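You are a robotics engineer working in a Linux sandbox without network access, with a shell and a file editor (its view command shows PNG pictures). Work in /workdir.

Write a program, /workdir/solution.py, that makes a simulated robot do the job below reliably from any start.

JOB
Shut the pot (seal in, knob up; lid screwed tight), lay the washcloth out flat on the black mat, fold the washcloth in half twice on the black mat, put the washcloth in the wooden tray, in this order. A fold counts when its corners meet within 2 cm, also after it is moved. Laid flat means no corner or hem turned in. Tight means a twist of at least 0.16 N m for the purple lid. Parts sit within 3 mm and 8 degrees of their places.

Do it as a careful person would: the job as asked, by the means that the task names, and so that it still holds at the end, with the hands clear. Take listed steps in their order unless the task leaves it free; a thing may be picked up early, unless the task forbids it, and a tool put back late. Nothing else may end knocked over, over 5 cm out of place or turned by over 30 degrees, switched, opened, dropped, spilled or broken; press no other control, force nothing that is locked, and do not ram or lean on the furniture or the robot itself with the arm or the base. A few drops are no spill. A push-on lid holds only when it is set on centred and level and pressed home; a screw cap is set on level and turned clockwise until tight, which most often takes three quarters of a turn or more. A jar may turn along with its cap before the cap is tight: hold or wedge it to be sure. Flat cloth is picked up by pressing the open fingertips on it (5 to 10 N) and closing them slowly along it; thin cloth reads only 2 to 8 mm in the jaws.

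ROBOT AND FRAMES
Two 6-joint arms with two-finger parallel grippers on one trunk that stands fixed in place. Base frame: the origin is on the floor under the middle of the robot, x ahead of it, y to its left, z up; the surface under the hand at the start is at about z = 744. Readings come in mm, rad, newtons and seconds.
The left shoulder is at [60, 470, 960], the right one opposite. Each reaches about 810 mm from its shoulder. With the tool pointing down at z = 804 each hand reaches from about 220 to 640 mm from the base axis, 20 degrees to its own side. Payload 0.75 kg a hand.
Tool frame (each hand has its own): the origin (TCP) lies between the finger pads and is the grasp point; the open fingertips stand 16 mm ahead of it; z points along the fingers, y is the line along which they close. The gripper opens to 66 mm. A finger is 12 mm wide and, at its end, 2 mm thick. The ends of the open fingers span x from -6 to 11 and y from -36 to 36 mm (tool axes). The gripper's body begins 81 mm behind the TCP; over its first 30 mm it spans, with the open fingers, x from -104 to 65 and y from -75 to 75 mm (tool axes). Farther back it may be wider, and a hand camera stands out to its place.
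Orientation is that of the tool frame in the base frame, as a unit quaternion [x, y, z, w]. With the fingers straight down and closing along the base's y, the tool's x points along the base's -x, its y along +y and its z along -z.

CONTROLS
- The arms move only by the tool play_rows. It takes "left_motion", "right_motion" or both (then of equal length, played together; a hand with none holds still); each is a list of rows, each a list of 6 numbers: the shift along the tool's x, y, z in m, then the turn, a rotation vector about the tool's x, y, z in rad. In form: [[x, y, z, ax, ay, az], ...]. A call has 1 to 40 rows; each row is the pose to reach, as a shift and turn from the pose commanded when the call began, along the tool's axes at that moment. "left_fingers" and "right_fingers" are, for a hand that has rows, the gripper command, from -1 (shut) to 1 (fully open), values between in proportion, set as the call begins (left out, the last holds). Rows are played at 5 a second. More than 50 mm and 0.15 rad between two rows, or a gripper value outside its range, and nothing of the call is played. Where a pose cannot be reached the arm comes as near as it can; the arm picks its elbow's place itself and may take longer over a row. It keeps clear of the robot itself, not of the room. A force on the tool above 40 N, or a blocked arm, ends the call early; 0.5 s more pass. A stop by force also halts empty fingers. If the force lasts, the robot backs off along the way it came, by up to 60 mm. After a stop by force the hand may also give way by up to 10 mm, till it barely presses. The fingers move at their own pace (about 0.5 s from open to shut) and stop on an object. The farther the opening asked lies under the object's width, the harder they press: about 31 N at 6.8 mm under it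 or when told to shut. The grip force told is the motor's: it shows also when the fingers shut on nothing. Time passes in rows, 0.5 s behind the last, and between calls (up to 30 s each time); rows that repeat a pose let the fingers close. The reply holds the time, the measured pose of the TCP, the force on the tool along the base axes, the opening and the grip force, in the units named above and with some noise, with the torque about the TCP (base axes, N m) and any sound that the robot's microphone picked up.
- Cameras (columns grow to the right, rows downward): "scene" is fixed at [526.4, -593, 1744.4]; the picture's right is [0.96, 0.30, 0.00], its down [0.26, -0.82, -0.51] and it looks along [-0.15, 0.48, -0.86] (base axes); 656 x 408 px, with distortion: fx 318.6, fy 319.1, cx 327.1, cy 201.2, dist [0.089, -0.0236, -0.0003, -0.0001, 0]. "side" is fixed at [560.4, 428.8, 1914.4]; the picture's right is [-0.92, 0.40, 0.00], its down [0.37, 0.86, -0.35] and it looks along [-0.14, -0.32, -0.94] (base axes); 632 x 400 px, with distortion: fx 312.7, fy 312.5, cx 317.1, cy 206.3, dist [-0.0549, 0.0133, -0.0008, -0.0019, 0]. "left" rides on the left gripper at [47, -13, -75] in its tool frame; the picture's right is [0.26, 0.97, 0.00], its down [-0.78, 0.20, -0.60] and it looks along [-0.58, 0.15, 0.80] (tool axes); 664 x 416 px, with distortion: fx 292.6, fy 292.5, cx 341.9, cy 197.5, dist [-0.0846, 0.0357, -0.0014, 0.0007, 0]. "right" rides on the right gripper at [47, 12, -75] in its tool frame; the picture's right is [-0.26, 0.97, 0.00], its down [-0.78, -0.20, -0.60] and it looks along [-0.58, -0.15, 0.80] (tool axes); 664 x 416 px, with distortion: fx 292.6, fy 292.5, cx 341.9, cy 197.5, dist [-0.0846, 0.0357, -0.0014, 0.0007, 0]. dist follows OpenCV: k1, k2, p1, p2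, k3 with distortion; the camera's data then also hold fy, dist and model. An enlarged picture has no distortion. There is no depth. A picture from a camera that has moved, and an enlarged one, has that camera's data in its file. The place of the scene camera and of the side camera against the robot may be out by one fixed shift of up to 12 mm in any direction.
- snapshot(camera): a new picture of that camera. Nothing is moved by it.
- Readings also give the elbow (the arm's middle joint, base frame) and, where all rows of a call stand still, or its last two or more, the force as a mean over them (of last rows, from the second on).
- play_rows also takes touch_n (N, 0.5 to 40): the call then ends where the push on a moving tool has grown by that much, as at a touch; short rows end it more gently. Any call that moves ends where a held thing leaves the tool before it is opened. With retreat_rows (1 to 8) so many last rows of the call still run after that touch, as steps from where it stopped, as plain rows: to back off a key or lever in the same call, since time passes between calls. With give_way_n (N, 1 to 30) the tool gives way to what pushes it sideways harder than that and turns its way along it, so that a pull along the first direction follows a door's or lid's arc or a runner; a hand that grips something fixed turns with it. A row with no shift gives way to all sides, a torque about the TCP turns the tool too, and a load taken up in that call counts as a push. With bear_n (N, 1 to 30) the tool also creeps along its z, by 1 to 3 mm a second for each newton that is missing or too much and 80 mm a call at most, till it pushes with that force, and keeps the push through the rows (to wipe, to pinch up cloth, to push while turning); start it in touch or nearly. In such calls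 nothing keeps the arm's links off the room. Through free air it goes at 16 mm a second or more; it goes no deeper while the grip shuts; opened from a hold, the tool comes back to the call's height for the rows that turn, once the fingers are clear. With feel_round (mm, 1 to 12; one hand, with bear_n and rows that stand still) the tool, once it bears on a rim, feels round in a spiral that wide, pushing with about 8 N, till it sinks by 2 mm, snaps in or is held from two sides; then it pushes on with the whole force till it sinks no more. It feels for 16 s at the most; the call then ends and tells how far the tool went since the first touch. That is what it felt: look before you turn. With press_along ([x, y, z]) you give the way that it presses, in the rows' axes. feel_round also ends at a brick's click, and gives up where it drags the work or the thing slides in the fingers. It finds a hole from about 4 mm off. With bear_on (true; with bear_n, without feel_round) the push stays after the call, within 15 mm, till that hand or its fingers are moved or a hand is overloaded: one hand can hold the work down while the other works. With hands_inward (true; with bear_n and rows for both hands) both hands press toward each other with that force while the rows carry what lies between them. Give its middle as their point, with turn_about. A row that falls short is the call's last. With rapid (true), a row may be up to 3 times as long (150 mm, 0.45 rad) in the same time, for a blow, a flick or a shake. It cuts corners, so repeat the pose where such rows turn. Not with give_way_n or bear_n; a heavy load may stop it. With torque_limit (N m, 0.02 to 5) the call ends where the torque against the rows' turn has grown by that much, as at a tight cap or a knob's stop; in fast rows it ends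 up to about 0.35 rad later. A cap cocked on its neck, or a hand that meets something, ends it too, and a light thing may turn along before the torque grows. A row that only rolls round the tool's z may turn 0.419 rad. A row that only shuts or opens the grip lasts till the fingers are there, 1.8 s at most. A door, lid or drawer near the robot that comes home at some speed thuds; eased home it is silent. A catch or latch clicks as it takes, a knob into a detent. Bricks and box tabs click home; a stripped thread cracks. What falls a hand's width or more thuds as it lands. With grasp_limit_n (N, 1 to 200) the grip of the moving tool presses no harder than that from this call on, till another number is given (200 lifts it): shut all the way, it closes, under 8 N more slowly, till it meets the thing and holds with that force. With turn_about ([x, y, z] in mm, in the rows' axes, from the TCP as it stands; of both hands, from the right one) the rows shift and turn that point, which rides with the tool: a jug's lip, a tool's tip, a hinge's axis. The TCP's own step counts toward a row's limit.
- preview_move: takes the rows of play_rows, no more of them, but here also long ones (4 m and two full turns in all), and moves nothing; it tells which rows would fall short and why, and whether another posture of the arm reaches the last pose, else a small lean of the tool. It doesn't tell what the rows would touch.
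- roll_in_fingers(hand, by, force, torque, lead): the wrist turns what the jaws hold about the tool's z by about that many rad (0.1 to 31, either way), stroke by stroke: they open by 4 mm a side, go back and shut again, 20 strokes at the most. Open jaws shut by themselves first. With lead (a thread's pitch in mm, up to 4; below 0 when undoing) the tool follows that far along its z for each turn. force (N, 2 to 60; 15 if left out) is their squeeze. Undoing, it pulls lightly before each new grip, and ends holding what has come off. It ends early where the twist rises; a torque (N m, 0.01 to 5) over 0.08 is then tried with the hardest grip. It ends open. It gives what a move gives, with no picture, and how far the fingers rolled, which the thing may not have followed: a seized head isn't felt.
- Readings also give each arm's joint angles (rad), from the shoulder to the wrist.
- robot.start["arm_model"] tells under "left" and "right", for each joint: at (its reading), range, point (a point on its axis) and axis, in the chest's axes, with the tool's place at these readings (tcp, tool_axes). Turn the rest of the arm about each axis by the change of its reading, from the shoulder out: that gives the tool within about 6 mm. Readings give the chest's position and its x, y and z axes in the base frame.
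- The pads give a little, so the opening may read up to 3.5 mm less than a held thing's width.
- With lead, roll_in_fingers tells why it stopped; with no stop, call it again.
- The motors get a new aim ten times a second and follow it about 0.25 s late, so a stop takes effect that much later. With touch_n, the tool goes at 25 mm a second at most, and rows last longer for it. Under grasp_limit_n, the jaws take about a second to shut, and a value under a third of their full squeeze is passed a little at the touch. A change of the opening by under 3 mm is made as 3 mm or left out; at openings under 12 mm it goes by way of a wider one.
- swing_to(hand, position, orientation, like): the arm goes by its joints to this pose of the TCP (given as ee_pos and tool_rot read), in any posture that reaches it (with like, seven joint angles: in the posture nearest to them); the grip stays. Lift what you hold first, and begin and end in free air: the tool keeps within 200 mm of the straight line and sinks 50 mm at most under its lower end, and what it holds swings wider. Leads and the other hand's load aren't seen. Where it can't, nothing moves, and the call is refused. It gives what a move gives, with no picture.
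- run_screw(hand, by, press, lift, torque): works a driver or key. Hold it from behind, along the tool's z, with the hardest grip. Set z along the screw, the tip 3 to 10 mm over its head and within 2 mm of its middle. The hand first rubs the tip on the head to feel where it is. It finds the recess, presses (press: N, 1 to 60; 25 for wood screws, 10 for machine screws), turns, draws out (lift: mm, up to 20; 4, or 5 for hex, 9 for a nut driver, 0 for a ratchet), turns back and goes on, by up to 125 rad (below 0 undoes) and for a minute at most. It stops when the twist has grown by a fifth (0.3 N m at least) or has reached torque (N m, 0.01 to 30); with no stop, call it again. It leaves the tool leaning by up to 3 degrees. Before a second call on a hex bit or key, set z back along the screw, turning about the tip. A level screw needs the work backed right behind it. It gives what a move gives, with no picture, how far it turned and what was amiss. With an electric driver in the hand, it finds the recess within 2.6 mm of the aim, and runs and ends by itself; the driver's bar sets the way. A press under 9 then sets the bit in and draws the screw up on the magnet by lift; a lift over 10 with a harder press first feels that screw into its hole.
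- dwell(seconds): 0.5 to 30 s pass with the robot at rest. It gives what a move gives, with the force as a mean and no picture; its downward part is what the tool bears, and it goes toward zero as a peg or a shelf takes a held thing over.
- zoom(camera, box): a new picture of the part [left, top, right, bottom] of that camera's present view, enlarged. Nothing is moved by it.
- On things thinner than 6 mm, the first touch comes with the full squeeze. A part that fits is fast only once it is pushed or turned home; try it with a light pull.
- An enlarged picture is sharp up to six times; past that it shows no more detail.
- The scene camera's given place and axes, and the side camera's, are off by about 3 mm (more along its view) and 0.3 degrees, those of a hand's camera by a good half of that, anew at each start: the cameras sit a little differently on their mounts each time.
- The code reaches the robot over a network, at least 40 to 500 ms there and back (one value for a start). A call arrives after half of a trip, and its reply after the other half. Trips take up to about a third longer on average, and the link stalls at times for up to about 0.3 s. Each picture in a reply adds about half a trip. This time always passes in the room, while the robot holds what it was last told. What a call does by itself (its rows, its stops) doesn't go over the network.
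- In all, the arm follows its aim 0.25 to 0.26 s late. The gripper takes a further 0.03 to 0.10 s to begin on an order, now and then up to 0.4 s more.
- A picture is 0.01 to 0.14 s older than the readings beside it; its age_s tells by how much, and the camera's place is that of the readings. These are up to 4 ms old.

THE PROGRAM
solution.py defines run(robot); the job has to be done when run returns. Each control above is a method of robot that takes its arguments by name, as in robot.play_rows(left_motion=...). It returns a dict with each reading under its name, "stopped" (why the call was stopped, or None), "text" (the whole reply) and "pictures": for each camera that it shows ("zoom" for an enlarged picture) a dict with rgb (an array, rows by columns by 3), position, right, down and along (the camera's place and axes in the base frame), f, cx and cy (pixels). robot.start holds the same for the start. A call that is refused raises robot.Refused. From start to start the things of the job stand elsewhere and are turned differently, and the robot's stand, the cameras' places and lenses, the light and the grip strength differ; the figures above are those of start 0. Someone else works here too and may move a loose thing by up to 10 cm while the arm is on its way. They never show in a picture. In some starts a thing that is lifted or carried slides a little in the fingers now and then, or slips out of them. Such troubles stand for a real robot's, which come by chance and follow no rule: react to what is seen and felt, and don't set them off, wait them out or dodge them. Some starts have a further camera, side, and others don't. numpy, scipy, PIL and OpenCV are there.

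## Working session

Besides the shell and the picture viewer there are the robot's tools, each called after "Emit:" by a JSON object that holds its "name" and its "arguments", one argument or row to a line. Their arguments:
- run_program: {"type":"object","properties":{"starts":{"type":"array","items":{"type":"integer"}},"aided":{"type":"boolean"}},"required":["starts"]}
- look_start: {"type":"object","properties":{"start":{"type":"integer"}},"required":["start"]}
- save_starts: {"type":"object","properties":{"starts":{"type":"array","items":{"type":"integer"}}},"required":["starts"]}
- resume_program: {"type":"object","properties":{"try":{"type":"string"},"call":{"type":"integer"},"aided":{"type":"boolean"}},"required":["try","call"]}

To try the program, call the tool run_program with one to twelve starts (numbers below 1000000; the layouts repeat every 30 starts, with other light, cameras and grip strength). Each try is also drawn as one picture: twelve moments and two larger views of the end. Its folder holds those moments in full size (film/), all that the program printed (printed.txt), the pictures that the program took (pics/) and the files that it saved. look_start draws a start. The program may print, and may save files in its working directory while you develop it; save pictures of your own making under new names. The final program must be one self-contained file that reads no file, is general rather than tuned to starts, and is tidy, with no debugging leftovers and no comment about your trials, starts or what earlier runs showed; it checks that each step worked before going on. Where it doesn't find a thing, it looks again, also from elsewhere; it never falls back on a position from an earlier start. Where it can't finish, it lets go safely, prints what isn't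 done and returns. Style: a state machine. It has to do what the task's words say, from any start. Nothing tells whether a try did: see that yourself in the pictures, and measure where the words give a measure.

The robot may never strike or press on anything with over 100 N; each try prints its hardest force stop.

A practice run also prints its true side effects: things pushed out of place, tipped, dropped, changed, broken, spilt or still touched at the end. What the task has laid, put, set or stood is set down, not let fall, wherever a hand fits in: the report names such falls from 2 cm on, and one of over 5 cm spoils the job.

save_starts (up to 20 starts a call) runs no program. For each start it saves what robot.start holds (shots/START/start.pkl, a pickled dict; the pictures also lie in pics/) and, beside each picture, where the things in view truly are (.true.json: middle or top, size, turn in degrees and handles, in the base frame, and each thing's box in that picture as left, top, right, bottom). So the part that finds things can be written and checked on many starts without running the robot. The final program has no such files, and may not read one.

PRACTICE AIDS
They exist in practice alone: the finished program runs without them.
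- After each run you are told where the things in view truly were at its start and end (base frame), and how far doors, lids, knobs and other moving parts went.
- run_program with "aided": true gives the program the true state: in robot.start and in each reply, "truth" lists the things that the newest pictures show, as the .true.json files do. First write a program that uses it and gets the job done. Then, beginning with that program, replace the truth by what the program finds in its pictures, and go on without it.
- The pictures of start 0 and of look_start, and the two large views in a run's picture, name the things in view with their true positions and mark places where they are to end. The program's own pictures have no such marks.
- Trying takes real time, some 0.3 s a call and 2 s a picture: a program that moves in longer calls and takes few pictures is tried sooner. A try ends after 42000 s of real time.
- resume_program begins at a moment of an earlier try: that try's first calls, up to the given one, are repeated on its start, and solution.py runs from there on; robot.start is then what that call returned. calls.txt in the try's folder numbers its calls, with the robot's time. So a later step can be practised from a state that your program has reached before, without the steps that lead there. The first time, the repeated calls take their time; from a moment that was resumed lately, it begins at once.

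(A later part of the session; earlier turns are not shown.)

```bash
cd /workdir && cat exp/v2.py && cat src/dev.py && wc -l src/*.py
```

```text
def experiment(job):  # DEV
    c = job.cloth
    def sm(*names):
        for a, b in names:
            log('SMOOTH', a); s = c.sheet
            try: c.smooth(getattr(s, a), getattr(s, b))
            except Trouble as t: log('TROUBLE', t)
        c.look(c.flat_place, 210); log('SEEN')
    near = (('near_left', 'near_right'), ('near_right', 'near_left')); far = (('far_left', 'far_right'), ('far_right', 'far_left'))
    try:
        c.take_hem(True); c.lay(); log('SEEN'); ck(job, 'judge_cloth')
        sm(*far); sm(*near)
    except Trouble as t: log('TROUBLE', t); dump('trouble', job.rig.look('scene').rgb)
import pickle, time, io, traceback  # DEV
np.set_printoptions(precision=1, suppress=True, linewidth=220)  # DEV
_DEV = dict(calls=0, t=0.0, truth={}, f=None, quiet=False, t0=time.time())  # DEV
TRUTH = _DEV['truth']  # DEV
def log(*a):  # DEV
    if _DEV['quiet']: print(*a); return  # DEV
    if _DEV['f'] is None: _DEV['f'] = open('log.txt', 'w')  # DEV
    a = [round(float(x), 2) if isinstance(x, (float, np.floating)) else x for x in a]  # DEV
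    print('[%d %.0fs]' % (_DEV['calls'], _DEV['t']), *a, file=_DEV['f'], flush=True)  # DEV
def note_reply(control, args, r):  # DEV
    _DEV['reply'] = r; _DEV['calls'] += 1; _DEV['t'] = r.get('time', _DEV['t'])  # DEV
    for t in r.get('truth') or []: TRUTH[t['name']] = t  # DEV
    if r.get('stopped'): log('   stopped:', r['stopped'])  # DEV
    extra = {k: v for k, v in r.items() if not (k in ('stopped', 'text', 'time', 'truth', 'pictures', 'taken', 'arm_model', 'stops so far') or k.startswith(('left_', 'right_', 'chest')) or 'joints allow' in k or 'of its own' in k)}  # DEV
    if extra: log('   told:', extra)  # DEV
def note_picture(camera, p):  # DEV
    d = {k: v for k, v in vars(p).items() if k not in ('rgb', 'colour', 'hidden')}  # DEV
    d = {k: (v.p, v.R) if isinstance(v, Pose) else v for k, v in d.items()}  # DEV
    p.number = _DEV['calls']  # DEV
    _DEV.setdefault('pics', {})[_DEV['calls']] = dict(d, camera=camera, truth=dict(TRUTH), rgb=cv2.imencode('.png', p.rgb)[1] if _DEV.get('keep') else None, hidden=cv2.imencode('.png', (p.hidden > .5).astype(np.uint8))[1] if _DEV.get('keep') else None)  # DEV
def keep(name, value):  # DEV
    pickle.dump(value, open(name + '.pkl', 'wb'))  # DEV
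def dump(name, rgb):  # DEV
    if not _DEV['quiet']: cv2.imwrite('d%03d_%s.jpg' % (_DEV['calls'], name), np.nan_to_num(rgb).astype(np.uint8)[..., ::-1])  # DEV
def finish_dev():  # DEV
    keep('pics', _DEV.get('pics', {})); keep('lags', _DEV.get('lags', [])); log('real seconds', time.time() - _DEV['t0'])  # DEV
def checkpoint(name, thing):  # DEV
    import copyreg  # DEV
    class P(pickle.Pickler):  # DEV
        def persistent_id(self, o):  # DEV
            if o is _DEV.get('robot'): return 'robot'  # DEV
            if isinstance(o, type) and globals().get(o.__name__) is o and o.__module__ == Pose.__module__: return o.__name__  # DEV
    P(open('ck_%s.pkl' % name, 'wb')).dump((thing, _DEV['calls'], dict(TRUTH))); log('checkpoint', name)  # DEV
def restore(path):  # DEV
    class U(pickle.Unpickler):  # DEV
        def persistent_load(self, i): return _DEV.get('robot') if i == 'robot' else globals()[i]  # DEV
    thing, _DEV['calls'], t = U(open(path, 'rb')).load(); TRUTH.update(t)  # DEV
    return thing  # DEV
def dump_view(v, pictures, seen, z):  # DEV
    plan = v.plan; ims = [np.nan_to_num(plan.draw(p, z, p.rgb.astype(np.float32))) * (0.4 + 0.6 * s[..., None]) for p, s in zip(pictures, seen)]  # DEV
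    ims = [np.ascontiguousarray(i.astype(np.uint8)) for i in ims]  # DEV
    if v.found:  # DEV
        for im in ims:  # DEV
            cv2.polylines(im, [plan.cell(v.outline).round().astype(np.int32)], True, (255, 0, 0), 1)  # DEV
            for c in v.corners + v.true_corners:  # DEV
                q = plan.cell(c.place).astype(int).tolist(); cv2.circle(im, q, 4, (0, 255, 0) if c.score > .45 else (255, 0, 255), 1)  # DEV
                cv2.putText(im, '%.1f' % c.score, (q[0] + 5, q[1]), 0, .35, (255, 255, 255))  # DEV
        x = plan.cell(v.outline); a = np.maximum(x.min(0).astype(int) - 30, 0); b = x.max(0).astype(int) + 30  # DEV
        ims = [i[a[1]:b[1], a[0]:b[0]] for i in ims]  # DEV
        log('view area %.2f' % (v.area / 90000), [(c.place.round().astype(int).tolist(), int(np.degrees(c.angle)), round(float(c.score), 1), c.hems) for c in v.true_corners])  # DEV
    v.image = np.hstack(ims); dump('view', v.image)  # DEV
def dump_round(part, picture, foot):  # DEV
    im = picture.rgb.copy()  # DEV
    for r, h in part.circles:  # DEV
        for q in picture.project(foot + r * part.RING + h * UP)[::2]: cv2.circle(im, tuple(q.round().astype(int).tolist()), 1, (0, 255, 0), -1)  # DEV
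    _DEV['round'] = im; dump(part.name.replace(' ', '_'), im)  # DEV
def note_lag(arm, lag, end, path, bad):  # DEV
    e = np.linalg.lstsq(arm.jacobian(arm.reading), arm.reading.twist_to(end), rcond=None)[0]  # DEV
    _DEV.setdefault('lags', []).append(dict(n=_DEV['calls'], arm=arm.name, old=arm.lag, new=lag, e=e, rows=len(path), rest=sum(p is path[-1] for p in path) - 1, bad=bool(bad) or bool(arm.strain.any()), p=arm.reading.p, q=_DEV['reply'].get(arm.name + '_joint angles')))  # DEV
PARAMS = {}; F = dict(shift=11, ma=8, ml=65, mp=3)  # DEV
class Halt(Exception): pass  # DEV
def true_corners(rig): return np.array(TRUTH['washcloth']['own_corners']) + rig.off  # DEV
def note_mat(rig, mat): rig.off = np.r_[mat.centre - TRUTH['black mat']['top'][:2], 0] if 'black mat' in TRUTH else np.zeros(3); log('mat', mat.centre, np.degrees(mat.yaw), 'off', rig.off)  # DEV
def corner_error(rig, p):  # DEV
    if 'washcloth' not in TRUTH: return None  # DEV
    d = p - true_corners(rig)[:, :2]; return d[np.argmin(np.linalg.norm(d, axis=1))]  # DEV
def hang_truth(rig, tip):  # DEV
    if 'washcloth' in TRUTH: c = true_corners(rig); return 'true', round(tip[2] - c[:, 2].min()), 'held at', np.sort(np.linalg.norm(c - tip, axis=1)).round()  # DEV
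def log_cloth(rig, look=False):  # DEV
    if 'washcloth' not in TRUTH: return  # DEV
    if look: show_hands(rig, 'end', 90)  # DEV
    c = true_corners(rig); t = TRUTH['washcloth']; d = np.linalg.norm(c[:, None] - c, axis=2)  # DEV
    line = ('cloth', (c - [0, 0, MAT_Z]).round(0).astype(int).tolist(), 'open', t['lies_open'], 'top', t['top_z'] - MAT_Z, 'pairs %.0f all %.0f' % (min(max(d[0, 1], d[2, 3]), max(d[0, 3], d[1, 2])), d.max()))  # DEV
    if line != _DEV.get('line'): log(*line)  # DEV
    _DEV['line'] = line  # DEV
def show_hands(rig, name, half):  # DEV
    if not PARAMS.get('peek'): return  # DEV
    box = np.array([a.pose.tip + [x * half, y * half * .5, z] for a in rig.arms for x in (-1, 1) for y in (-1, 1) for z in (MAT_Z - a.pose.tip[2], 0)])  # DEV
    dump(name, rig.look_at('scene', box).rgb)  # DEV
def peek(rig, arms):  # DEV
    if not PARAMS.get('peek'): return  # DEV
    ims = []  # DEV
    for a in arms:  # DEV
        box = np.array([a.pose.tip + a.pose.R @ [x * 20, y * 32, 0] for x in (-1, 1) for y in (-1, 1)]); ims.append(cv2.resize(rig.look_at(a.name, box).rgb, (332, 208)))  # DEV
    dump('peek', np.hstack(ims)); log_cloth(rig)  # DEV
def rel(rig, what):  # DEV
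    if 'washcloth' not in TRUTH or not PARAMS.get('peek'): return  # DEV
    rig.look('scene', [300, 180, 360, 220]); c = true_corners(rig) - [0, 0, MAT_Z]  # DEV
    if not hasattr(rig, 'order') or what == 'flat':  # DEV
        if what != 'flat': return  # DEV
        m = c.mean(0); rig.order = [int(np.argmax((c - m)[:, :2] @ d)) for d in ([1, -1], [-1, -1], [-1, 1], [1, 1])]  # DEV
    c = c[rig.order]; r = lambda v: str(v.round().astype(int).tolist()).replace(' ', ''); d = np.linalg.norm(c[:, None] - c, axis=2)  # DEV
    if what == 'flat' or d[0, 1] < 80: log('REL', what, *(rig.order if what == 'flat' else ()), 'BR', r(c[0]), 'TR-BR', r(c[1] - c[0]), 'BL', r(c[3]), 'TL-BL', r(c[2] - c[3]), *(('BL-BR', r(c[3] - c[0]), 'ALL %.1f' % d.max(), 'xy %.1f' % np.linalg.norm(c[:, None, :2] - c[:, :2], axis=2).max()) if d.max() < 100 else ()))  # DEV
def shots(rig, name, places, half=45):  # DEV
    if not PARAMS.get('peek'): return  # DEV
    boxes = [np.array([[p[0] + a * half, p[1] + b * half, z] for a in (-1, 1) for b in (-1, 1) for z in (744, 770)]) for p in places]  # DEV
    dump(name, np.hstack([cv2.resize(rig.look_at('scene', box).rgb[:, 120:540], (250, 247)) for box in boxes]))  # DEV
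def corner_shots(cloth, cameras, z):  # DEV
    rig = cloth.rig; c = cloth.sheet.far_left; box = at_height(Plan(c.place + 45 * c.inward, 70, 10).xy.reshape(-1, 2), z)  # DEV
    ps = [rig.look_at(camera, box) for camera in cameras]; log('CORNER', [p.number for p in ps], c.place, z)  # DEV
def enter_state(job, state):  # DEV
    log('STATE', state, job.entered[state] + 1)  # DEV
    if state in ('look_into_pot', 'press_seal', 'set_lid_on', 'turn_lid') or (state == 'find_cloth' and not job.entered[state]):  # DEV
        for n in ('body butter pot', 'white seal', 'purple lid'):  # DEV
            if n in TRUTH: t = TRUTH[n]; log('  T', n[-4:], t.get('centre'), 'yaw', t.get('yaw'), 'tilt', t.get('tilt'), t.get('foot_top_z'))  # DEV
    if state in PARAMS.get('halt_at', ()) and _DEV.get('begun') or _DEV['t'] - _DEV['t_first'] > PARAMS.get('halt_time', 1e9): raise Halt(state)  # DEV
    _DEV['begun'] = True  # DEV
    if PARAMS.get('checkpoints') and state not in ('survey', 'look_into_pot', 'press_seal'): ck(job, state)  # DEV
def ck(job, state):  # DEV
    r = job.rig.call('dwell', seconds=0.5); name = '%03d_%s' % (_DEV['calls'], state); checkpoint(name, (job, state))  # DEV
    open('ck.idx', 'a').write(repr((name, r['time'], list(r['left_ee_pos']) + list(r['right_ee_pos']))) + '\n')  # DEV
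def note_trouble(job, state, trouble):  # DEV
    log('TROUBLE', state, trouble)  # DEV
    if PARAMS.get('peek'): dump('trouble', job.rig.look('scene').rgb); log_cloth(job.rig)  # DEV
    if state in PARAMS.get('halt_trouble', ()): raise Halt(state)  # DEV
def skip_pot(job):  # DEV
    job.cloth = ClothWork(job.rig, job.pot.mat, np.array(TRUTH['body butter pot']['centre']) + job.rig.off); return 'find_cloth'  # DEV
def variant():  # DEV
    import glob, os  # DEV
    Q = eval(open('/workdir/queue.txt').read())  # DEV
    n = len(set(os.path.basename(d)[:3] for d in glob.glob('/workdir/runs/*') if os.path.basename(d)[:3] >= Q[0] and os.path.exists(d + '/log.txt') and os.path.realpath(d) != os.path.realpath('.')))  # DEV
    log('VAR', n, Q[1 + n]); return Q[1 + n]  # DEV
def dev_run(robot):  # DEV
    import glob, os  # DEV
    _DEV['robot'] = robot; _DEV['keep'] = PARAMS.get('keep', True); s = robot.start; _DEV['t_first'] = s.get('time', 0)  # DEV
    try:  # DEV
        if s.get('time', 0) < 1:  # DEV
            note_reply('start', {}, s); _DEV['calls'] = 0; job, state = Job(robot), 'survey'  # DEV
        else:  # DEV
            here = np.r_[s['left_ee_pos'], s['right_ee_pos']]  # DEV
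            found = [(abs(t - s['time']) + np.abs(here - p).max(), os.path.dirname(f) + '/ck_%s.pkl' % n) for f in glob.glob('/workdir/runs/*/ck.idx') for n, t, p in map(eval, open(f))]  # DEV
            job, state = restore(min(found)[1]); _DEV['t'] = s['time']; log('resumed', min(found))  # DEV
        if job.cloth is not None: job.cloth.misses = 0  # DEV
        if PARAMS.get('queue'): PARAMS.update(variant())  # DEV
        for k, v in PARAMS.items():  # DEV
            if k in F: F[k] = v  # DEV
            if '.' in k: setattr(globals()[k.split('.')[0]], k.split('.')[1], v)  # DEV
        if 'experiment' in globals(): return experiment(job)  # DEV
        job.run(PARAMS.get('state', state)); log('END steps', job.steps_done)  # DEV
    except Halt as h: log('HALT', h)  # DEV
    except Exception: log(traceback.format_exc()); print('EXC')  # DEV
    finally: finish_dev()  # DEV
   111 src/10_geometry.py
   201 src/20_picture.py
   323 src/30_arm.py
    80 src/40_survey.py
    89 src/50_rounds.py
   227 src/55_pot.py
   245 src/60_clothview.py
    33 src/62_tray.py
   282 src/70_hand.py
   426 src/75_cloth.py
   162 src/90_main.py
   142 src/dev.py
  2321 total
```

```bash
cd /workdir && cat src/75_cloth.py
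```

```text
class ClothWork:
    """Spreads, folds and stows the cloth."""

    LEFTWARDS = np.pi / 2
    NEARER, RIGHTWARDS = np.array([-1.0, 0.0]), np.array([0.0, -1.0])
    # The upper half is laid a little beyond the lower: that lifts the fold, so that a finger gets under it.
    OVERLAP = np.array([9.0, -1.0])

    def __init__(self, rig, mat, pot):
        self.rig, self.mat, self.pot = rig, mat, pot
        self.hands = Hands(rig)
        self.left, self.right = self.hands.both
        self.lead, self.helper = self.hands.both
        self.view = self.sheet = self.hem = self.tail = self.tail_place = self.tray = None
        self.hanging, self.misses = 0.0, 0
        self.tried = []

    def see(self, cameras, centre, half, z=CLOTH_Z):
        """The cloth round centre, as these cameras show it from where they are."""
        plan = Plan(centre, half, 1.0 if np.max(half) < 160 else 1.5)
        box = at_height(plan.xy[::10, ::10].reshape(-1, 2), z)
        view = ClothView(plan, [self.rig.look_at(camera, box) for camera in cameras], z)
        log_cloth(self.rig)  # DEV
        return view

    def watch(self, hands, centre, half, z=CLOTH_Z):
        """The cloth round centre, seen from above by these hands and by the scene camera."""
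        arms = [hand.arm for hand in hands]
        self.rig.move({arm: [lifted(arm, 860), halfway(arm, lifted(arm, 860), watch_pose(arm, centre)),
                             watch_pose(arm, centre)] for arm in arms},
                      speed=200, rest=2, openings={arm: FULL_OPENING for arm in arms})
        view = self.see([arm.name for arm in arms] + ["scene"], centre, half, z)
        if not view.found:
            raise Trouble("the cloth is not where it was")
        return view

    def locate(self):
        """Where the cloth lies, roughly."""
        park(self.rig)
        scene = self.rig.look("scene")
        self.mat = find_mat(scene) or self.mat
        plan = Plan(self.mat.place([30, 0]), [280, 620], 3)
        view = ClothView(plan, [scene])
        for arm, side in ((self.rig.left, 380), (self.rig.right, -380), (self.rig.left, 0)):
            if not view.found:
                self.rig.move({arm: watch_pose(arm, self.mat.place([0, side]))}, speed=200, rest=2)
                view = ClothView(plan, [self.rig.look(arm.name)])
        if not view.found:
            raise Trouble("the cloth was not found")
        return view.middle

    def look(self, centre=None, half=260):
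        centre = self.locate() if centre is None else centre
        hands = [hand for hand in self.hands.both if hand.arm.side * centre[1] > -200]
        self.view = self.watch(hands, centre, half)
        self.sheet = Sheet(self.view)

    def floor(self, spot):
        """The height of what the cloth lies on at this spot, over the mat's."""
        if self.tray is not None and (np.abs(self.tray.local(spot.place)) < TRAY_HALF).all():
            return TRAY_FLOOR_Z - MAT_Z
        on_mat = any(self.mat.holds(spot.place + depth * spot.inward, -3) for depth in (-8, Hand.SCOOP_DEPTH))
        return 0.0 if on_mat else TABLE_Z - MAT_Z

    def look_closely(self, spots, plan, z=CLOTH_Z):
        """Brings each hand over its spot, as plan(hand, spot) tells; returns the spots as they show from there."""
        self.hands.hover({hand: plan(hand, spot) for hand, spot in spots.items()})
        seen = {}
        for hand, spot in spots.items():
            view = self.see([hand.arm.name], spot.place + 20 * spot.inward, 80, z)
            seen[hand] = spot.seen_in(view) if view.found else None
            if seen[hand] is None:
                raise Trouble("from close by the cloth does not look as it did")
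            log("  close look", hand.arm.name, spot.place, seen[hand].place - spot.place, "err", corner_error(self.rig, seen[hand].place))  # DEV
        return seen

    def take(self, spots, plan, z=CLOTH_Z):
        """Pinches each hand's spot as plan(hand, spot) tells, after a close look; returns the spots as seen then."""
        spots, empty = dict(spots), list(spots)
        for self.misses in range(3):
            spots.update(self.look_closely({hand: spots[hand] for hand in empty}, plan, z))
            self.hands.pinch({hand: plan(hand, spots[hand]) for hand in empty})
            empty = [hand for hand in empty if not hand.holds]
            if not empty:
                self.misses = 0
                return spots
            self.hands.release(empty)
        self.misses = 0
        raise Trouble("the fingers closed on nothing")

    def take_tip(self, hand, corner, way):
        """Scoops a corner by as little as will hold, since a deep scoop may double its tip over."""
        def plan(hand, corner):
            depth = Hand.FULL_DEPTH if self.misses else Hand.TIP_DEPTH
            return hand.plan_scoop(corner.tip, self.floor(corner), (way,), depth)

        return self.take({hand: corner}, plan)[hand]

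    def edges(self):
        """Places to pick the cloth up by. Best is a hem beside a corner: it then hangs with one corner lowest."""
        view, choices = self.view, []
        for corner in view.true_corners:
            for way, run in zip((1, -1), corner.hems):
                if run >= 54:
                    distance = min(run - 12, 78)
                    choices.append((400 + 50 * corner.score + distance, Edge(corner.view, corner.index + way * distance // 2)))
        for index in range(0, len(view.outline), 8):
            beside = view.along(index, np.arange(-24, 25, 4))
            if view.clear[index] and all(length(corner.place - beside[6]) > 50 for corner in view.corners):
                choices.append((length(beside[6] - view.middle) - 12 * fit_line(beside)[2], Edge(view, index)))
        return [edge for _, edge in sorted(choices, key=lambda choice: -choice[0])
                if length(edge.place - self.pot[:2]) > 75 and all(length(edge.place - p) > 25 for p in self.tried[-3:])]

    def pick_up(self):
        """Takes the cloth by an edge, with the hand that leans least for it, and lifts it clear."""
        def plan(hand, edge):
            return hand.plan_scoop(edge, self.floor(edge), depth=Hand.FULL_DEPTH)

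        for edge in self.edges():
            pinches = {hand: plan(hand, edge) for hand in self.hands.both}
            leans = {hand: length(pinch.stance[4:]) for hand, pinch in pinches.items() if pinch is not None}
            if leans:
                break
        else:
            raise Trouble("the cloth is out of reach")
        self.tried.append(edge.place)
        self.lead, self.helper = self.hands.both[::1 if min(leans, key=leans.get) is self.left else -1]
        park(self.rig, [self.helper.arm])
        self.take({self.lead: edge}, plan)
        self.hands.carry([self.hands.raised([self.lead], 60),
                          {self.lead: stance(self.view.middle, 400, self.lead.stance[3])}], 180)

    def trail(self):
        """Lets the cloth hang and drags it over the mat, so that its lowest corner trails flat before the other hand.

        Returns whether it hung long enough to be stretched between that corner and the hand."""
        hand, eye, side = self.lead, self.helper.arm, self.lead.arm.side
        x, y = self.mat.centre
        place = np.array([x - 110, y / 2 + side * 60])
        self.hands.carry([{hand: stance(place, 450, hand.arm.azimuth(place))}], 180)
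        self.rig.move({eye: aim_pose(eye, eye.shoulder + [230, side * 40, -10], hand.place - 260 * UP)}, speed=200, rest=2)
        self.hanging = hanging = hanging_length(self.rig.look(eye.name), hand.place)
        log("HANG", hand.arm.name, self.hanging, hang_truth(self.rig, hand.place))  # DEV
        if hanging < 120:
            raise Trouble("the cloth does not hang from the hand")
        park(self.rig, [eye])
        self.tail_place = np.array([np.clip(x - 140, 350, 420), np.clip(-side * 60, y - 110, y + 110)])
        way = heading(side * np.arcsin(min((170 + side * (y - self.tail_place[1])) / 360, 0.7)))

        def dragged(distance, z):
            return {hand: stance(self.tail_place + distance * way, z, hand.stance[3])}

        self.hands.carry([dragged(-130, hanging + 30)], 180, rest=3)
        self.hands.carry([dragged(10, hanging - 45), dragged(hanging - 50, 90), dragged(hanging - 10, 20)])
        return hanging > 285

    def stretch(self):
        """Takes the trailing corner too and drags the cloth sideways on, so that a neighbouring corner trails."""
        head, hands = self.lead.place[:2], self.hands
        view = self.watch([self.helper], 0.8 * self.tail_place + 0.2 * head, 190)
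        ends = [corner for corner in view.true_corners + view.corners
                if length(corner.place - head) > np.linalg.norm(view.outline - head, axis=1).max() - 20]
        if not ends:
            raise Trouble("no corner trails")
        self.tail = self.take_tip(self.helper, ends[0], self.lead.arm.side)
        span = self.left.stance[:2] - self.right.stance[:2]
        width, turned = max(length(span), self.hanging - 20), self.LEFTWARDS - bearing(span)
        yaws = {self.lead: self.lead.stance[3] + turned, self.helper: self.helper.stance[3]}
        x, y = np.clip(self.mat.centre[0] - 220, 265, 330), self.mat.centre[1] - 5

        def dragged(distance, z):
            return {hand: stance([x + distance, y + hand.arm.side * width / 2], z, yaw) for hand, yaw in yaws.items()}

        hands.carry([hands.raised(yaws, 180), dragged(0, 280)], rest=4)
        hands.carry([dragged(120, 185), dragged(300, 70), dragged(340, 20)])
        hands.release([self.lead])

    def take_neighbour(self):
        """Takes the corner that now trails; the stripes tell which hem joins it to the one that is held."""
        held, side = self.helper.place[:2], self.lead.arm.side
        view = self.watch([self.lead], held + [-170, side * 150], 200)
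        corners = [corner for corner in view.true_corners + view.corners
                   if 190 < length(corner.place - held) < 310 and (corner.legs @ unit(held - corner.place)).max() > 0.75]
        if not corners:
            raise Trouble("no second corner trails")
        corner = min(corners, key=lambda corner: corner.place[0] - 60 * corner.score)
        corner = self.take_tip(self.lead, corner, -side)
        leg = corner.leg_along(held - corner.place)
        tail_leg = self.tail.striped if leg == corner.striped else 1 - self.tail.striped
        self.hem = Hem({self.lead: corner, self.helper: self.tail},
                       {self.lead: corner.legs[leg], self.helper: self.tail.legs[tail_leg]})

    def take_hem(self, turn_over):
        """Takes a hem of a cloth that lies nearly open, beside its best two corners; False if none is within reach."""
        def way(hand, corner):
            return corner.leg_along(hand.arm.side * (b.place - a.place))

        def plan(hand, corner):
            spot = corner.beside(way(hand, corner))
            turn_of_hand = -np.sign(across(hand.arm.side * (b.place - a.place)) @ corner.inward)
            return hand.plan_scoop(spot, self.floor(spot), (turn_of_hand,), Hand.SCOOP_DEPTH + 3 * self.misses)

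        def cost(pair):
            a, b = pair
            return nearness * (a.place[0] + b.place[0]) + 0.02 * (b.place[1] - a.place[1]) + sum(c.score < 0.45 for c in pair) * 3

        whole = self.sheet.measures(CLOTH_SIDE, CLOTH_SIDE, 13, 12, 25)
        far_hem_fine = whole and max(self.sheet.far_left.gap, self.sheet.far_right.gap) < 8
        nearness = 0.02 if far_hem_fine and not turn_over else -0.02
        corners = self.sheet.corners if self.sheet.measures(CLOTH_SIDE, CLOTH_SIDE, 25, 20, 25) else self.view.true_corners
        pairs = [(a, b) for a in corners for b in corners
                 if 235 < length(a.place - b.place) < CLOTH_SIDE + 20 and a.place[1] > b.place[1] - 80]
        for a, b in sorted(pairs, key=cost):
            if plan(self.left, a) is not None and plan(self.right, b) is not None:
                taken = self.take({self.left: a, self.right: b}, plan)
                self.hem = Hem(taken, {hand: corner.legs[way(hand, corner)] for hand, corner in taken.items()})
                return True
        return False

    @property
    def flat_place(self):
        """Where the middle of the open cloth is to lie: on the mat, and within both hands' reach."""
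        return np.maximum(self.mat.centre - 45, [470, 0])

    def lay(self):
        """Lets the cloth hang by its hem and draws it flat over the mat, towards the robot."""
        hem, (x, y) = self.hem, self.flat_place
        near = x - CLOTH_SIDE / 2 + Hand.SCOOP_DEPTH
        far = min(near + 370, 735)

        def at(x, z, flips=Hem.HANGING):
            return hem.stances(np.array([x, y]), z, self.LEFTWARDS, flips)

        self.hands.carry([self.hands.raised(self.hands.both, 120), at(x, 310), at(far, 320)], rest=5)
        show_hands(self.rig, "hem", 200)  # DEV
        self.hands.carry([at(far - 10, 280), at(far - 80, 235), at(near + 50, 55, hem.trailing()),
                          at(near, 8, hem.trailing())], 130)
        self.hands.lay_corners(self.hands.both, self.NEARER, 5)
        self.look(self.flat_place, 210)

    def smooth(self, corner, other):
        """Strokes the hem out to this corner, while the second hand holds it down near the other one."""
        hand, holder = self.hands.both[::1 if corner.place[1] > other.place[1] else -1]
        outward = unit(corner.place - other.place)
        inward = across(outward) * np.sign(across(outward) @ corner.inward)
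        start = corner.place + F['ma'] * inward - F['ml'] * outward
        strokes = {hand: hand.plan_stroke(start, 1.5, (F['ml'] + 12) * outward, F['mp']),
                   holder: holder.plan_stroke(other.place + 25 * inward + 45 * outward, 1.5, -0.1 * outward, 9.0)}
        self.hands.stroke(strokes)

    @property
    def lies_flat(self):
        """Whether the cloth lies open on the mat, square to the robot, with no corner or hem turned in."""
        return (self.sheet.measures(CLOTH_SIDE, CLOTH_SIDE, 13, 12, 8) and abs(self.sheet.turn) < 0.3
                and self.lies_on_mat and length(self.sheet.middle - self.flat_place) < 75)

    @property
    def lies_on_mat(self):
        return all(self.mat.holds(place, -3) for place in self.sheet.places)

    @property
    def lies_halved(self):
        return self.sheet.measures(CLOTH_SIDE / 2, CLOTH_SIDE, 18, 10, 12) and abs(self.sheet.turn) < 0.3

    @property
    def lies_quartered(self):
        return self.sheet.measures(CLOTH_SIDE / 2, CLOTH_SIDE / 2, 18, 14, 14)

    def lay_fold(self, end, way):
        """Lifts the ridge that both hands hold, so that the halves hang together, and draws them along way to end."""
        hands, run = self.hands, 195
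        span = self.left.stance[:2] - self.right.stance[:2]
        turned = wrap(bearing(way) - np.pi / 2 - bearing(span), np.pi)
        axis, first = heading(bearing(span) + turned), {hand: hand.stance for hand in hands.both}

        def at(back, z):
            return {hand: stance(end - back * way + hand.arm.side * length(span) / 2 * axis, z, start[3] + turned, start[4:])
                    for hand, start in first.items()}

        hands.carry([hands.raised(first, 60), hands.raised(first, 175), at(run, 175)], 120, rest=4)
        show_hands(self.rig, "hang", 130); rel(self.rig, "hang")  # DEV
        hands.carry([at(run - 10, 135), at(run - 60, 98), at(45, 42), at(0, 14)], 100, rest=2)
        hands.release(hands.both)

    def fold_once(self):
        """Pinches up the middle of both side hems and lays the fold towards the robot."""
        sheet = self.sheet
        rel(self.rig, "flat")  # DEV
        spots = {self.left: Spot.between(sheet.far_left, sheet.near_left),
                 self.right: Spot.between(sheet.near_right, sheet.far_right)}
        self.take({hand: Spot(spot.place + 2.5 * self.NEARER, spot.inward) for hand, spot in spots.items()},
                  lambda hand, spot: hand.plan_ridge(spot, 12, 1.5, 1))
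        end = np.array([max(self.mat.centre[0] - 185, 330), self.mat.centre[1] - 55])
        self.lay_fold(end, self.NEARER)
        self.look(end - 60 * self.NEARER, [140, 210])
        rel(self.rig, "fold1")  # DEV
        if not (self.lies_halved and self.lies_on_mat):
            raise Trouble("the first fold is not neat")

    def stagger(self):
        """Slides the strip's upper layer a little to the right: it will have the longer way round the second fold."""
        sheet, hand = self.sheet, self.right
        along = unit(sheet.far_right.place - sheet.far_left.place)
        place = sheet.far_left.place + 90 * along - 25 * across(along)
        self.hands.stroke({hand: hand.plan_stroke(place, 3.0, F['shift'] * along, 3.0)})
        self.rig.move({hand.arm: hand.arm.pose.shifted(np.array([-60, -140, 40]))})
        rel(self.rig, "staggered")  # DEV

    def take_end(self):
        """Takes the strip's left end by both corners; returns where its open corner lay."""
        far, near, z = self.left, self.right, CLOTH_Z + CLOTH_THICKNESS

        def plan(hand, corner):
            if hand is far:
                return hand.plan_scoop(corner.beside(corner.leg_along(self.NEARER)), 0.0, (1,))
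            spot = corner.beside(corner.leg_along(self.RIGHTWARDS), 16 + 6 * self.misses)
            return hand.plan_scoop(spot, 0.0, (1,), 16 + 2 * self.misses, 1.3)

        open_corner = self.look_closely({far: self.sheet.far_left}, plan, z)[far].place
        self.rig.move({far.arm: within_reach(far.arm, far.arm.pose.shifted(np.array([35, 45, 20])))})
        closed_corner = self.take({near: self.sheet.near_left}, plan, z)[near].place
        span = open_corner - closed_corner
        self.hands.slip_under(far, near, Rectangle(closed_corner, bearing(span)), length(span))
        return Rectangle(open_corner, bearing(span))

    def fold_twice(self):
        """Lets the strip hang by its left end, trails its tail over the mat, and brings that end back on top of it.

        The strip is turned a little on the way, so that the new fold comes to face the tray."""
        hands, far, near = self.hands, self.left, self.right
        rel(self.rig, "start")  # DEV
        self.stagger()
        start = self.take_end()
        rel(self.rig, "pinched")  # DEV
        first = {hand: hand.stance for hand in hands.both}

        def at(end, back, z, lean=0.45, out=0.0):
            """The held end, this far back from where end has its open corner."""
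            rises = {far: 0.0, near: np.interp(z, [13, 60, 160], [5, 0, -12])}
            leans = {far: np.array([0.0, -lean]), near: np.array([0.3, 0.45])}
            return {hand: stance(end.place(start.local(held[:2]) + [out, -back]), z + rises[hand],
                                 held[3] + end.yaw - start.yaw, leans[hand] @ end.axes) for hand, held in first.items()}

        folded = Rectangle(np.maximum(self.mat.centre - 105, [400, -20]), 0.25)
        tail = Rectangle(folded.place([CLOTH_SIDE / 4, CLOTH_SIDE / 4]), folded.yaw)
        hands.carry([at(start, 30, 130), at(tail, -105, 305)], 130, rest=5)
        rel(self.rig, "hang"); show_hands(self.rig, "hang", 130)  # DEV
        hands.carry([at(tail, -95, 272), at(tail, -25, 228), at(tail, 150, 160)], 110, rest=2)
        hands.carry([at(tail, 130, 138), at(tail, 85, 108, out=10)], 100, rest=2)
        rel(self.rig, "tail")  # DEV
        tail = self.find_tail(tail)
        hands.carry([at(tail, 75, 98, out=18)], 80, rest=2)
        dump('own', np.hstack([self.rig.look(n).rgb for n in (LEFT, RIGHT)]))  # DEV
        tail = self.find_tail(tail)
        tail = Rectangle(tail.place(self.OVERLAP), tail.yaw)
        hands.carry([at(tail, 45, 62), at(tail, 15, 28, 0.65), at(tail, 0, 13, 0.8)], 80, rest=2)
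        rel(self.rig, "placed")  # DEV
        hands.release([near], 20)
        hands.slip_out(far, tail.axes[1])
        self.look(tail.place([-CLOTH_SIDE / 4, -CLOTH_SIDE / 4]), 150)
        rel(self.rig, "fold2"); corner_shots(self, (LEFT, RIGHT), CLOTH_Z + 4)  # DEV
        if PARAMS.get('lax'): log("  neat", self.lies_quartered, self.lies_on_mat); return  # DEV
        if not (self.lies_quartered and self.lies_on_mat):
            raise Trouble("the second fold is not neat")

    def find_tail(self, tail):
        """The open corner of the strip's tail, midway between the tips of its two layers.

        The left hand sees it from under the end that it holds."""
        view = self.see([LEFT], tail.place([-15, -15]), 110, CLOTH_Z + CLOTH_THICKNESS)
        corners = [corner for corner in view.corners
                   if length(corner.place - tail.centre) < 75 and corner.inward @ unit(-tail.axes.sum(axis=0)) > 0.75]
        if not corners:
            log("TAIL not seen")  # DEV
            return tail
        rough = max(corners, key=lambda corner: corner.place @ tail.axes.sum(axis=0))
        hem, edge = (fit_line(view.along(rough.index, way * np.arange(18, reach, 2)))[1] for way, reach in ((1, 44), (-1, 70)))
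        yaw = tail.yaw + np.clip(wrap(bearing(across(edge) - 0.5 * hem) - tail.yaw), -0.15, 0.15)
        near = view.along(rough.index, np.arange(-36, 37, 2))
        outer, inner = (near[np.argmax(near @ heading(yaw + slant))] for slant in (0.3, np.pi / 2 - 0.3))
        log("TAIL off plan", tail.local((outer + inner) / 2), "turn", np.degrees(wrap(np.array([bearing(across(edge)), bearing(-hem)]) - tail.yaw)), "notch", inner - outer, "at", (outer + inner) / 2)  # DEV
        return Rectangle((outer + inner) / 2, yaw)

    def find_tray(self):
        pictures = [self.rig.look("scene")]
        if self.right.pinch is None:
            arm = self.rig.right
            self.rig.move({arm: watch_pose(arm, self.mat.place([20, -380]))}, speed=200, rest=2)
            pictures.append(self.rig.look(arm.name))
        return find_tray(pictures, self.mat)

    def stow(self):
        """Scoops the middle of the second fold and draws the cloth, low, over the rim and into the tray."""
        hand, hands, depth = self.right, self.hands, 17.0
        park(self.rig, [self.rig.left])
        self.tray = self.find_tray()
        if self.tray is None:
            raise Trouble("the tray was not found")
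        spot = self.take({hand: Spot.between(self.sheet.near_right, self.sheet.far_right)},
                         lambda hand, spot: hand.plan_scoop(spot, 0.0, (-1,), depth, 3, margin=8), CLOTH_Z + 3)[hand]
        rel(self.rig, "clamped")  # DEV
        first = hand.stance
        hands.carry([{hand: first + np.r_[-distance * spot.inward, z, 0, 0, 0]} for distance, z in ((5, 15), (40, 36))], 80)
        tray = self.find_tray()
        if tray is not None and length(tray.centre - self.tray.centre) > 20:
            self.tray = tray
        end = self.tray.place([np.clip(self.tray.local(first[:2])[0], -45, 45), depth - CLOTH_SIDE / 4 - 4])

        def at(back, z):
            return {hand: stance(end + back * self.tray.axes[1], z, self.tray.yaw)}

        hands.carry([at(210, 45), at(110, 45), at(35, 35), at(0, 12)], 90, rest=2)
        rel(self.rig, "in tray")  # DEV
        hands.release([hand], 24)

    def check_stowed(self):
        self.view = self.watch([self.right], self.tray.centre, 190, TRAY_FLOOR_Z + 4)
        self.sheet = Sheet(self.view)
        rel(self.rig, "stowed"); corner_shots(self, (RIGHT,), TRAY_FLOOR_Z + 6)  # DEV
        self.tray = self.find_tray() or self.tray
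        if not (np.abs(self.tray.local(self.sheet.places)) < TRAY_HALF + 8).all():
            raise Trouble("the cloth does not lie within the tray")
        if not self.lies_quartered:
            raise Trouble("the folds have come apart")
```

Emit:
{"name": "resume_program", "arguments": {
  "try": "162_start12",
  "call": 84,
  "aided": true
}}

```text
start 12: the program ran to its end; ended at 227 s after 42 calls; force stops 0; side effects: none; picture: runs/172_start12/film.png
truly, at the start (base frame, mm): body butter pot middle [391.0, 278.0, 766.0], turned 90.0 degrees; white seal middle [386.0, 436.0, 746.0], turned -82.0 degrees; purple lid middle [470.0, 508.0, 750.0], turned -61.0 degrees; washcloth middle [575.0, 326.0, 755.0], its own corners [[622.0, 331.0, 745.0], [620.0, 248.0, 741.0], [535.0, 310.0, 741.0], [547.0, 486.0, 742.0]], 36% lying open; black mat top [540.0, 0.0, 744.0], turned -90.0 degrees; cloth tray top [584.0, -380.0, 746.0], turned -85.0 degrees
truly, at the end (base frame, mm): body butter pot middle [391.0, 278.0, 766.0], turned 90.0 degrees; white seal middle [386.0, 436.0, 746.0], turned -82.0 degrees; purple lid middle [470.0, 508.0, 750.0], turned -61.0 degrees; washcloth middle [496.0, -5.0, 746.0], its own corners [[354.0, -157.0, 749.0], [640.0, -148.0, 753.0], [639.0, 143.0, 745.0], [353.0, 136.0, 757.0]], 99% lying open; black mat top [540.0, 0.0, 744.0], turned -90.0 degrees; cloth tray top [584.0, -380.0, 746.0], turned -85.0 degrees
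```

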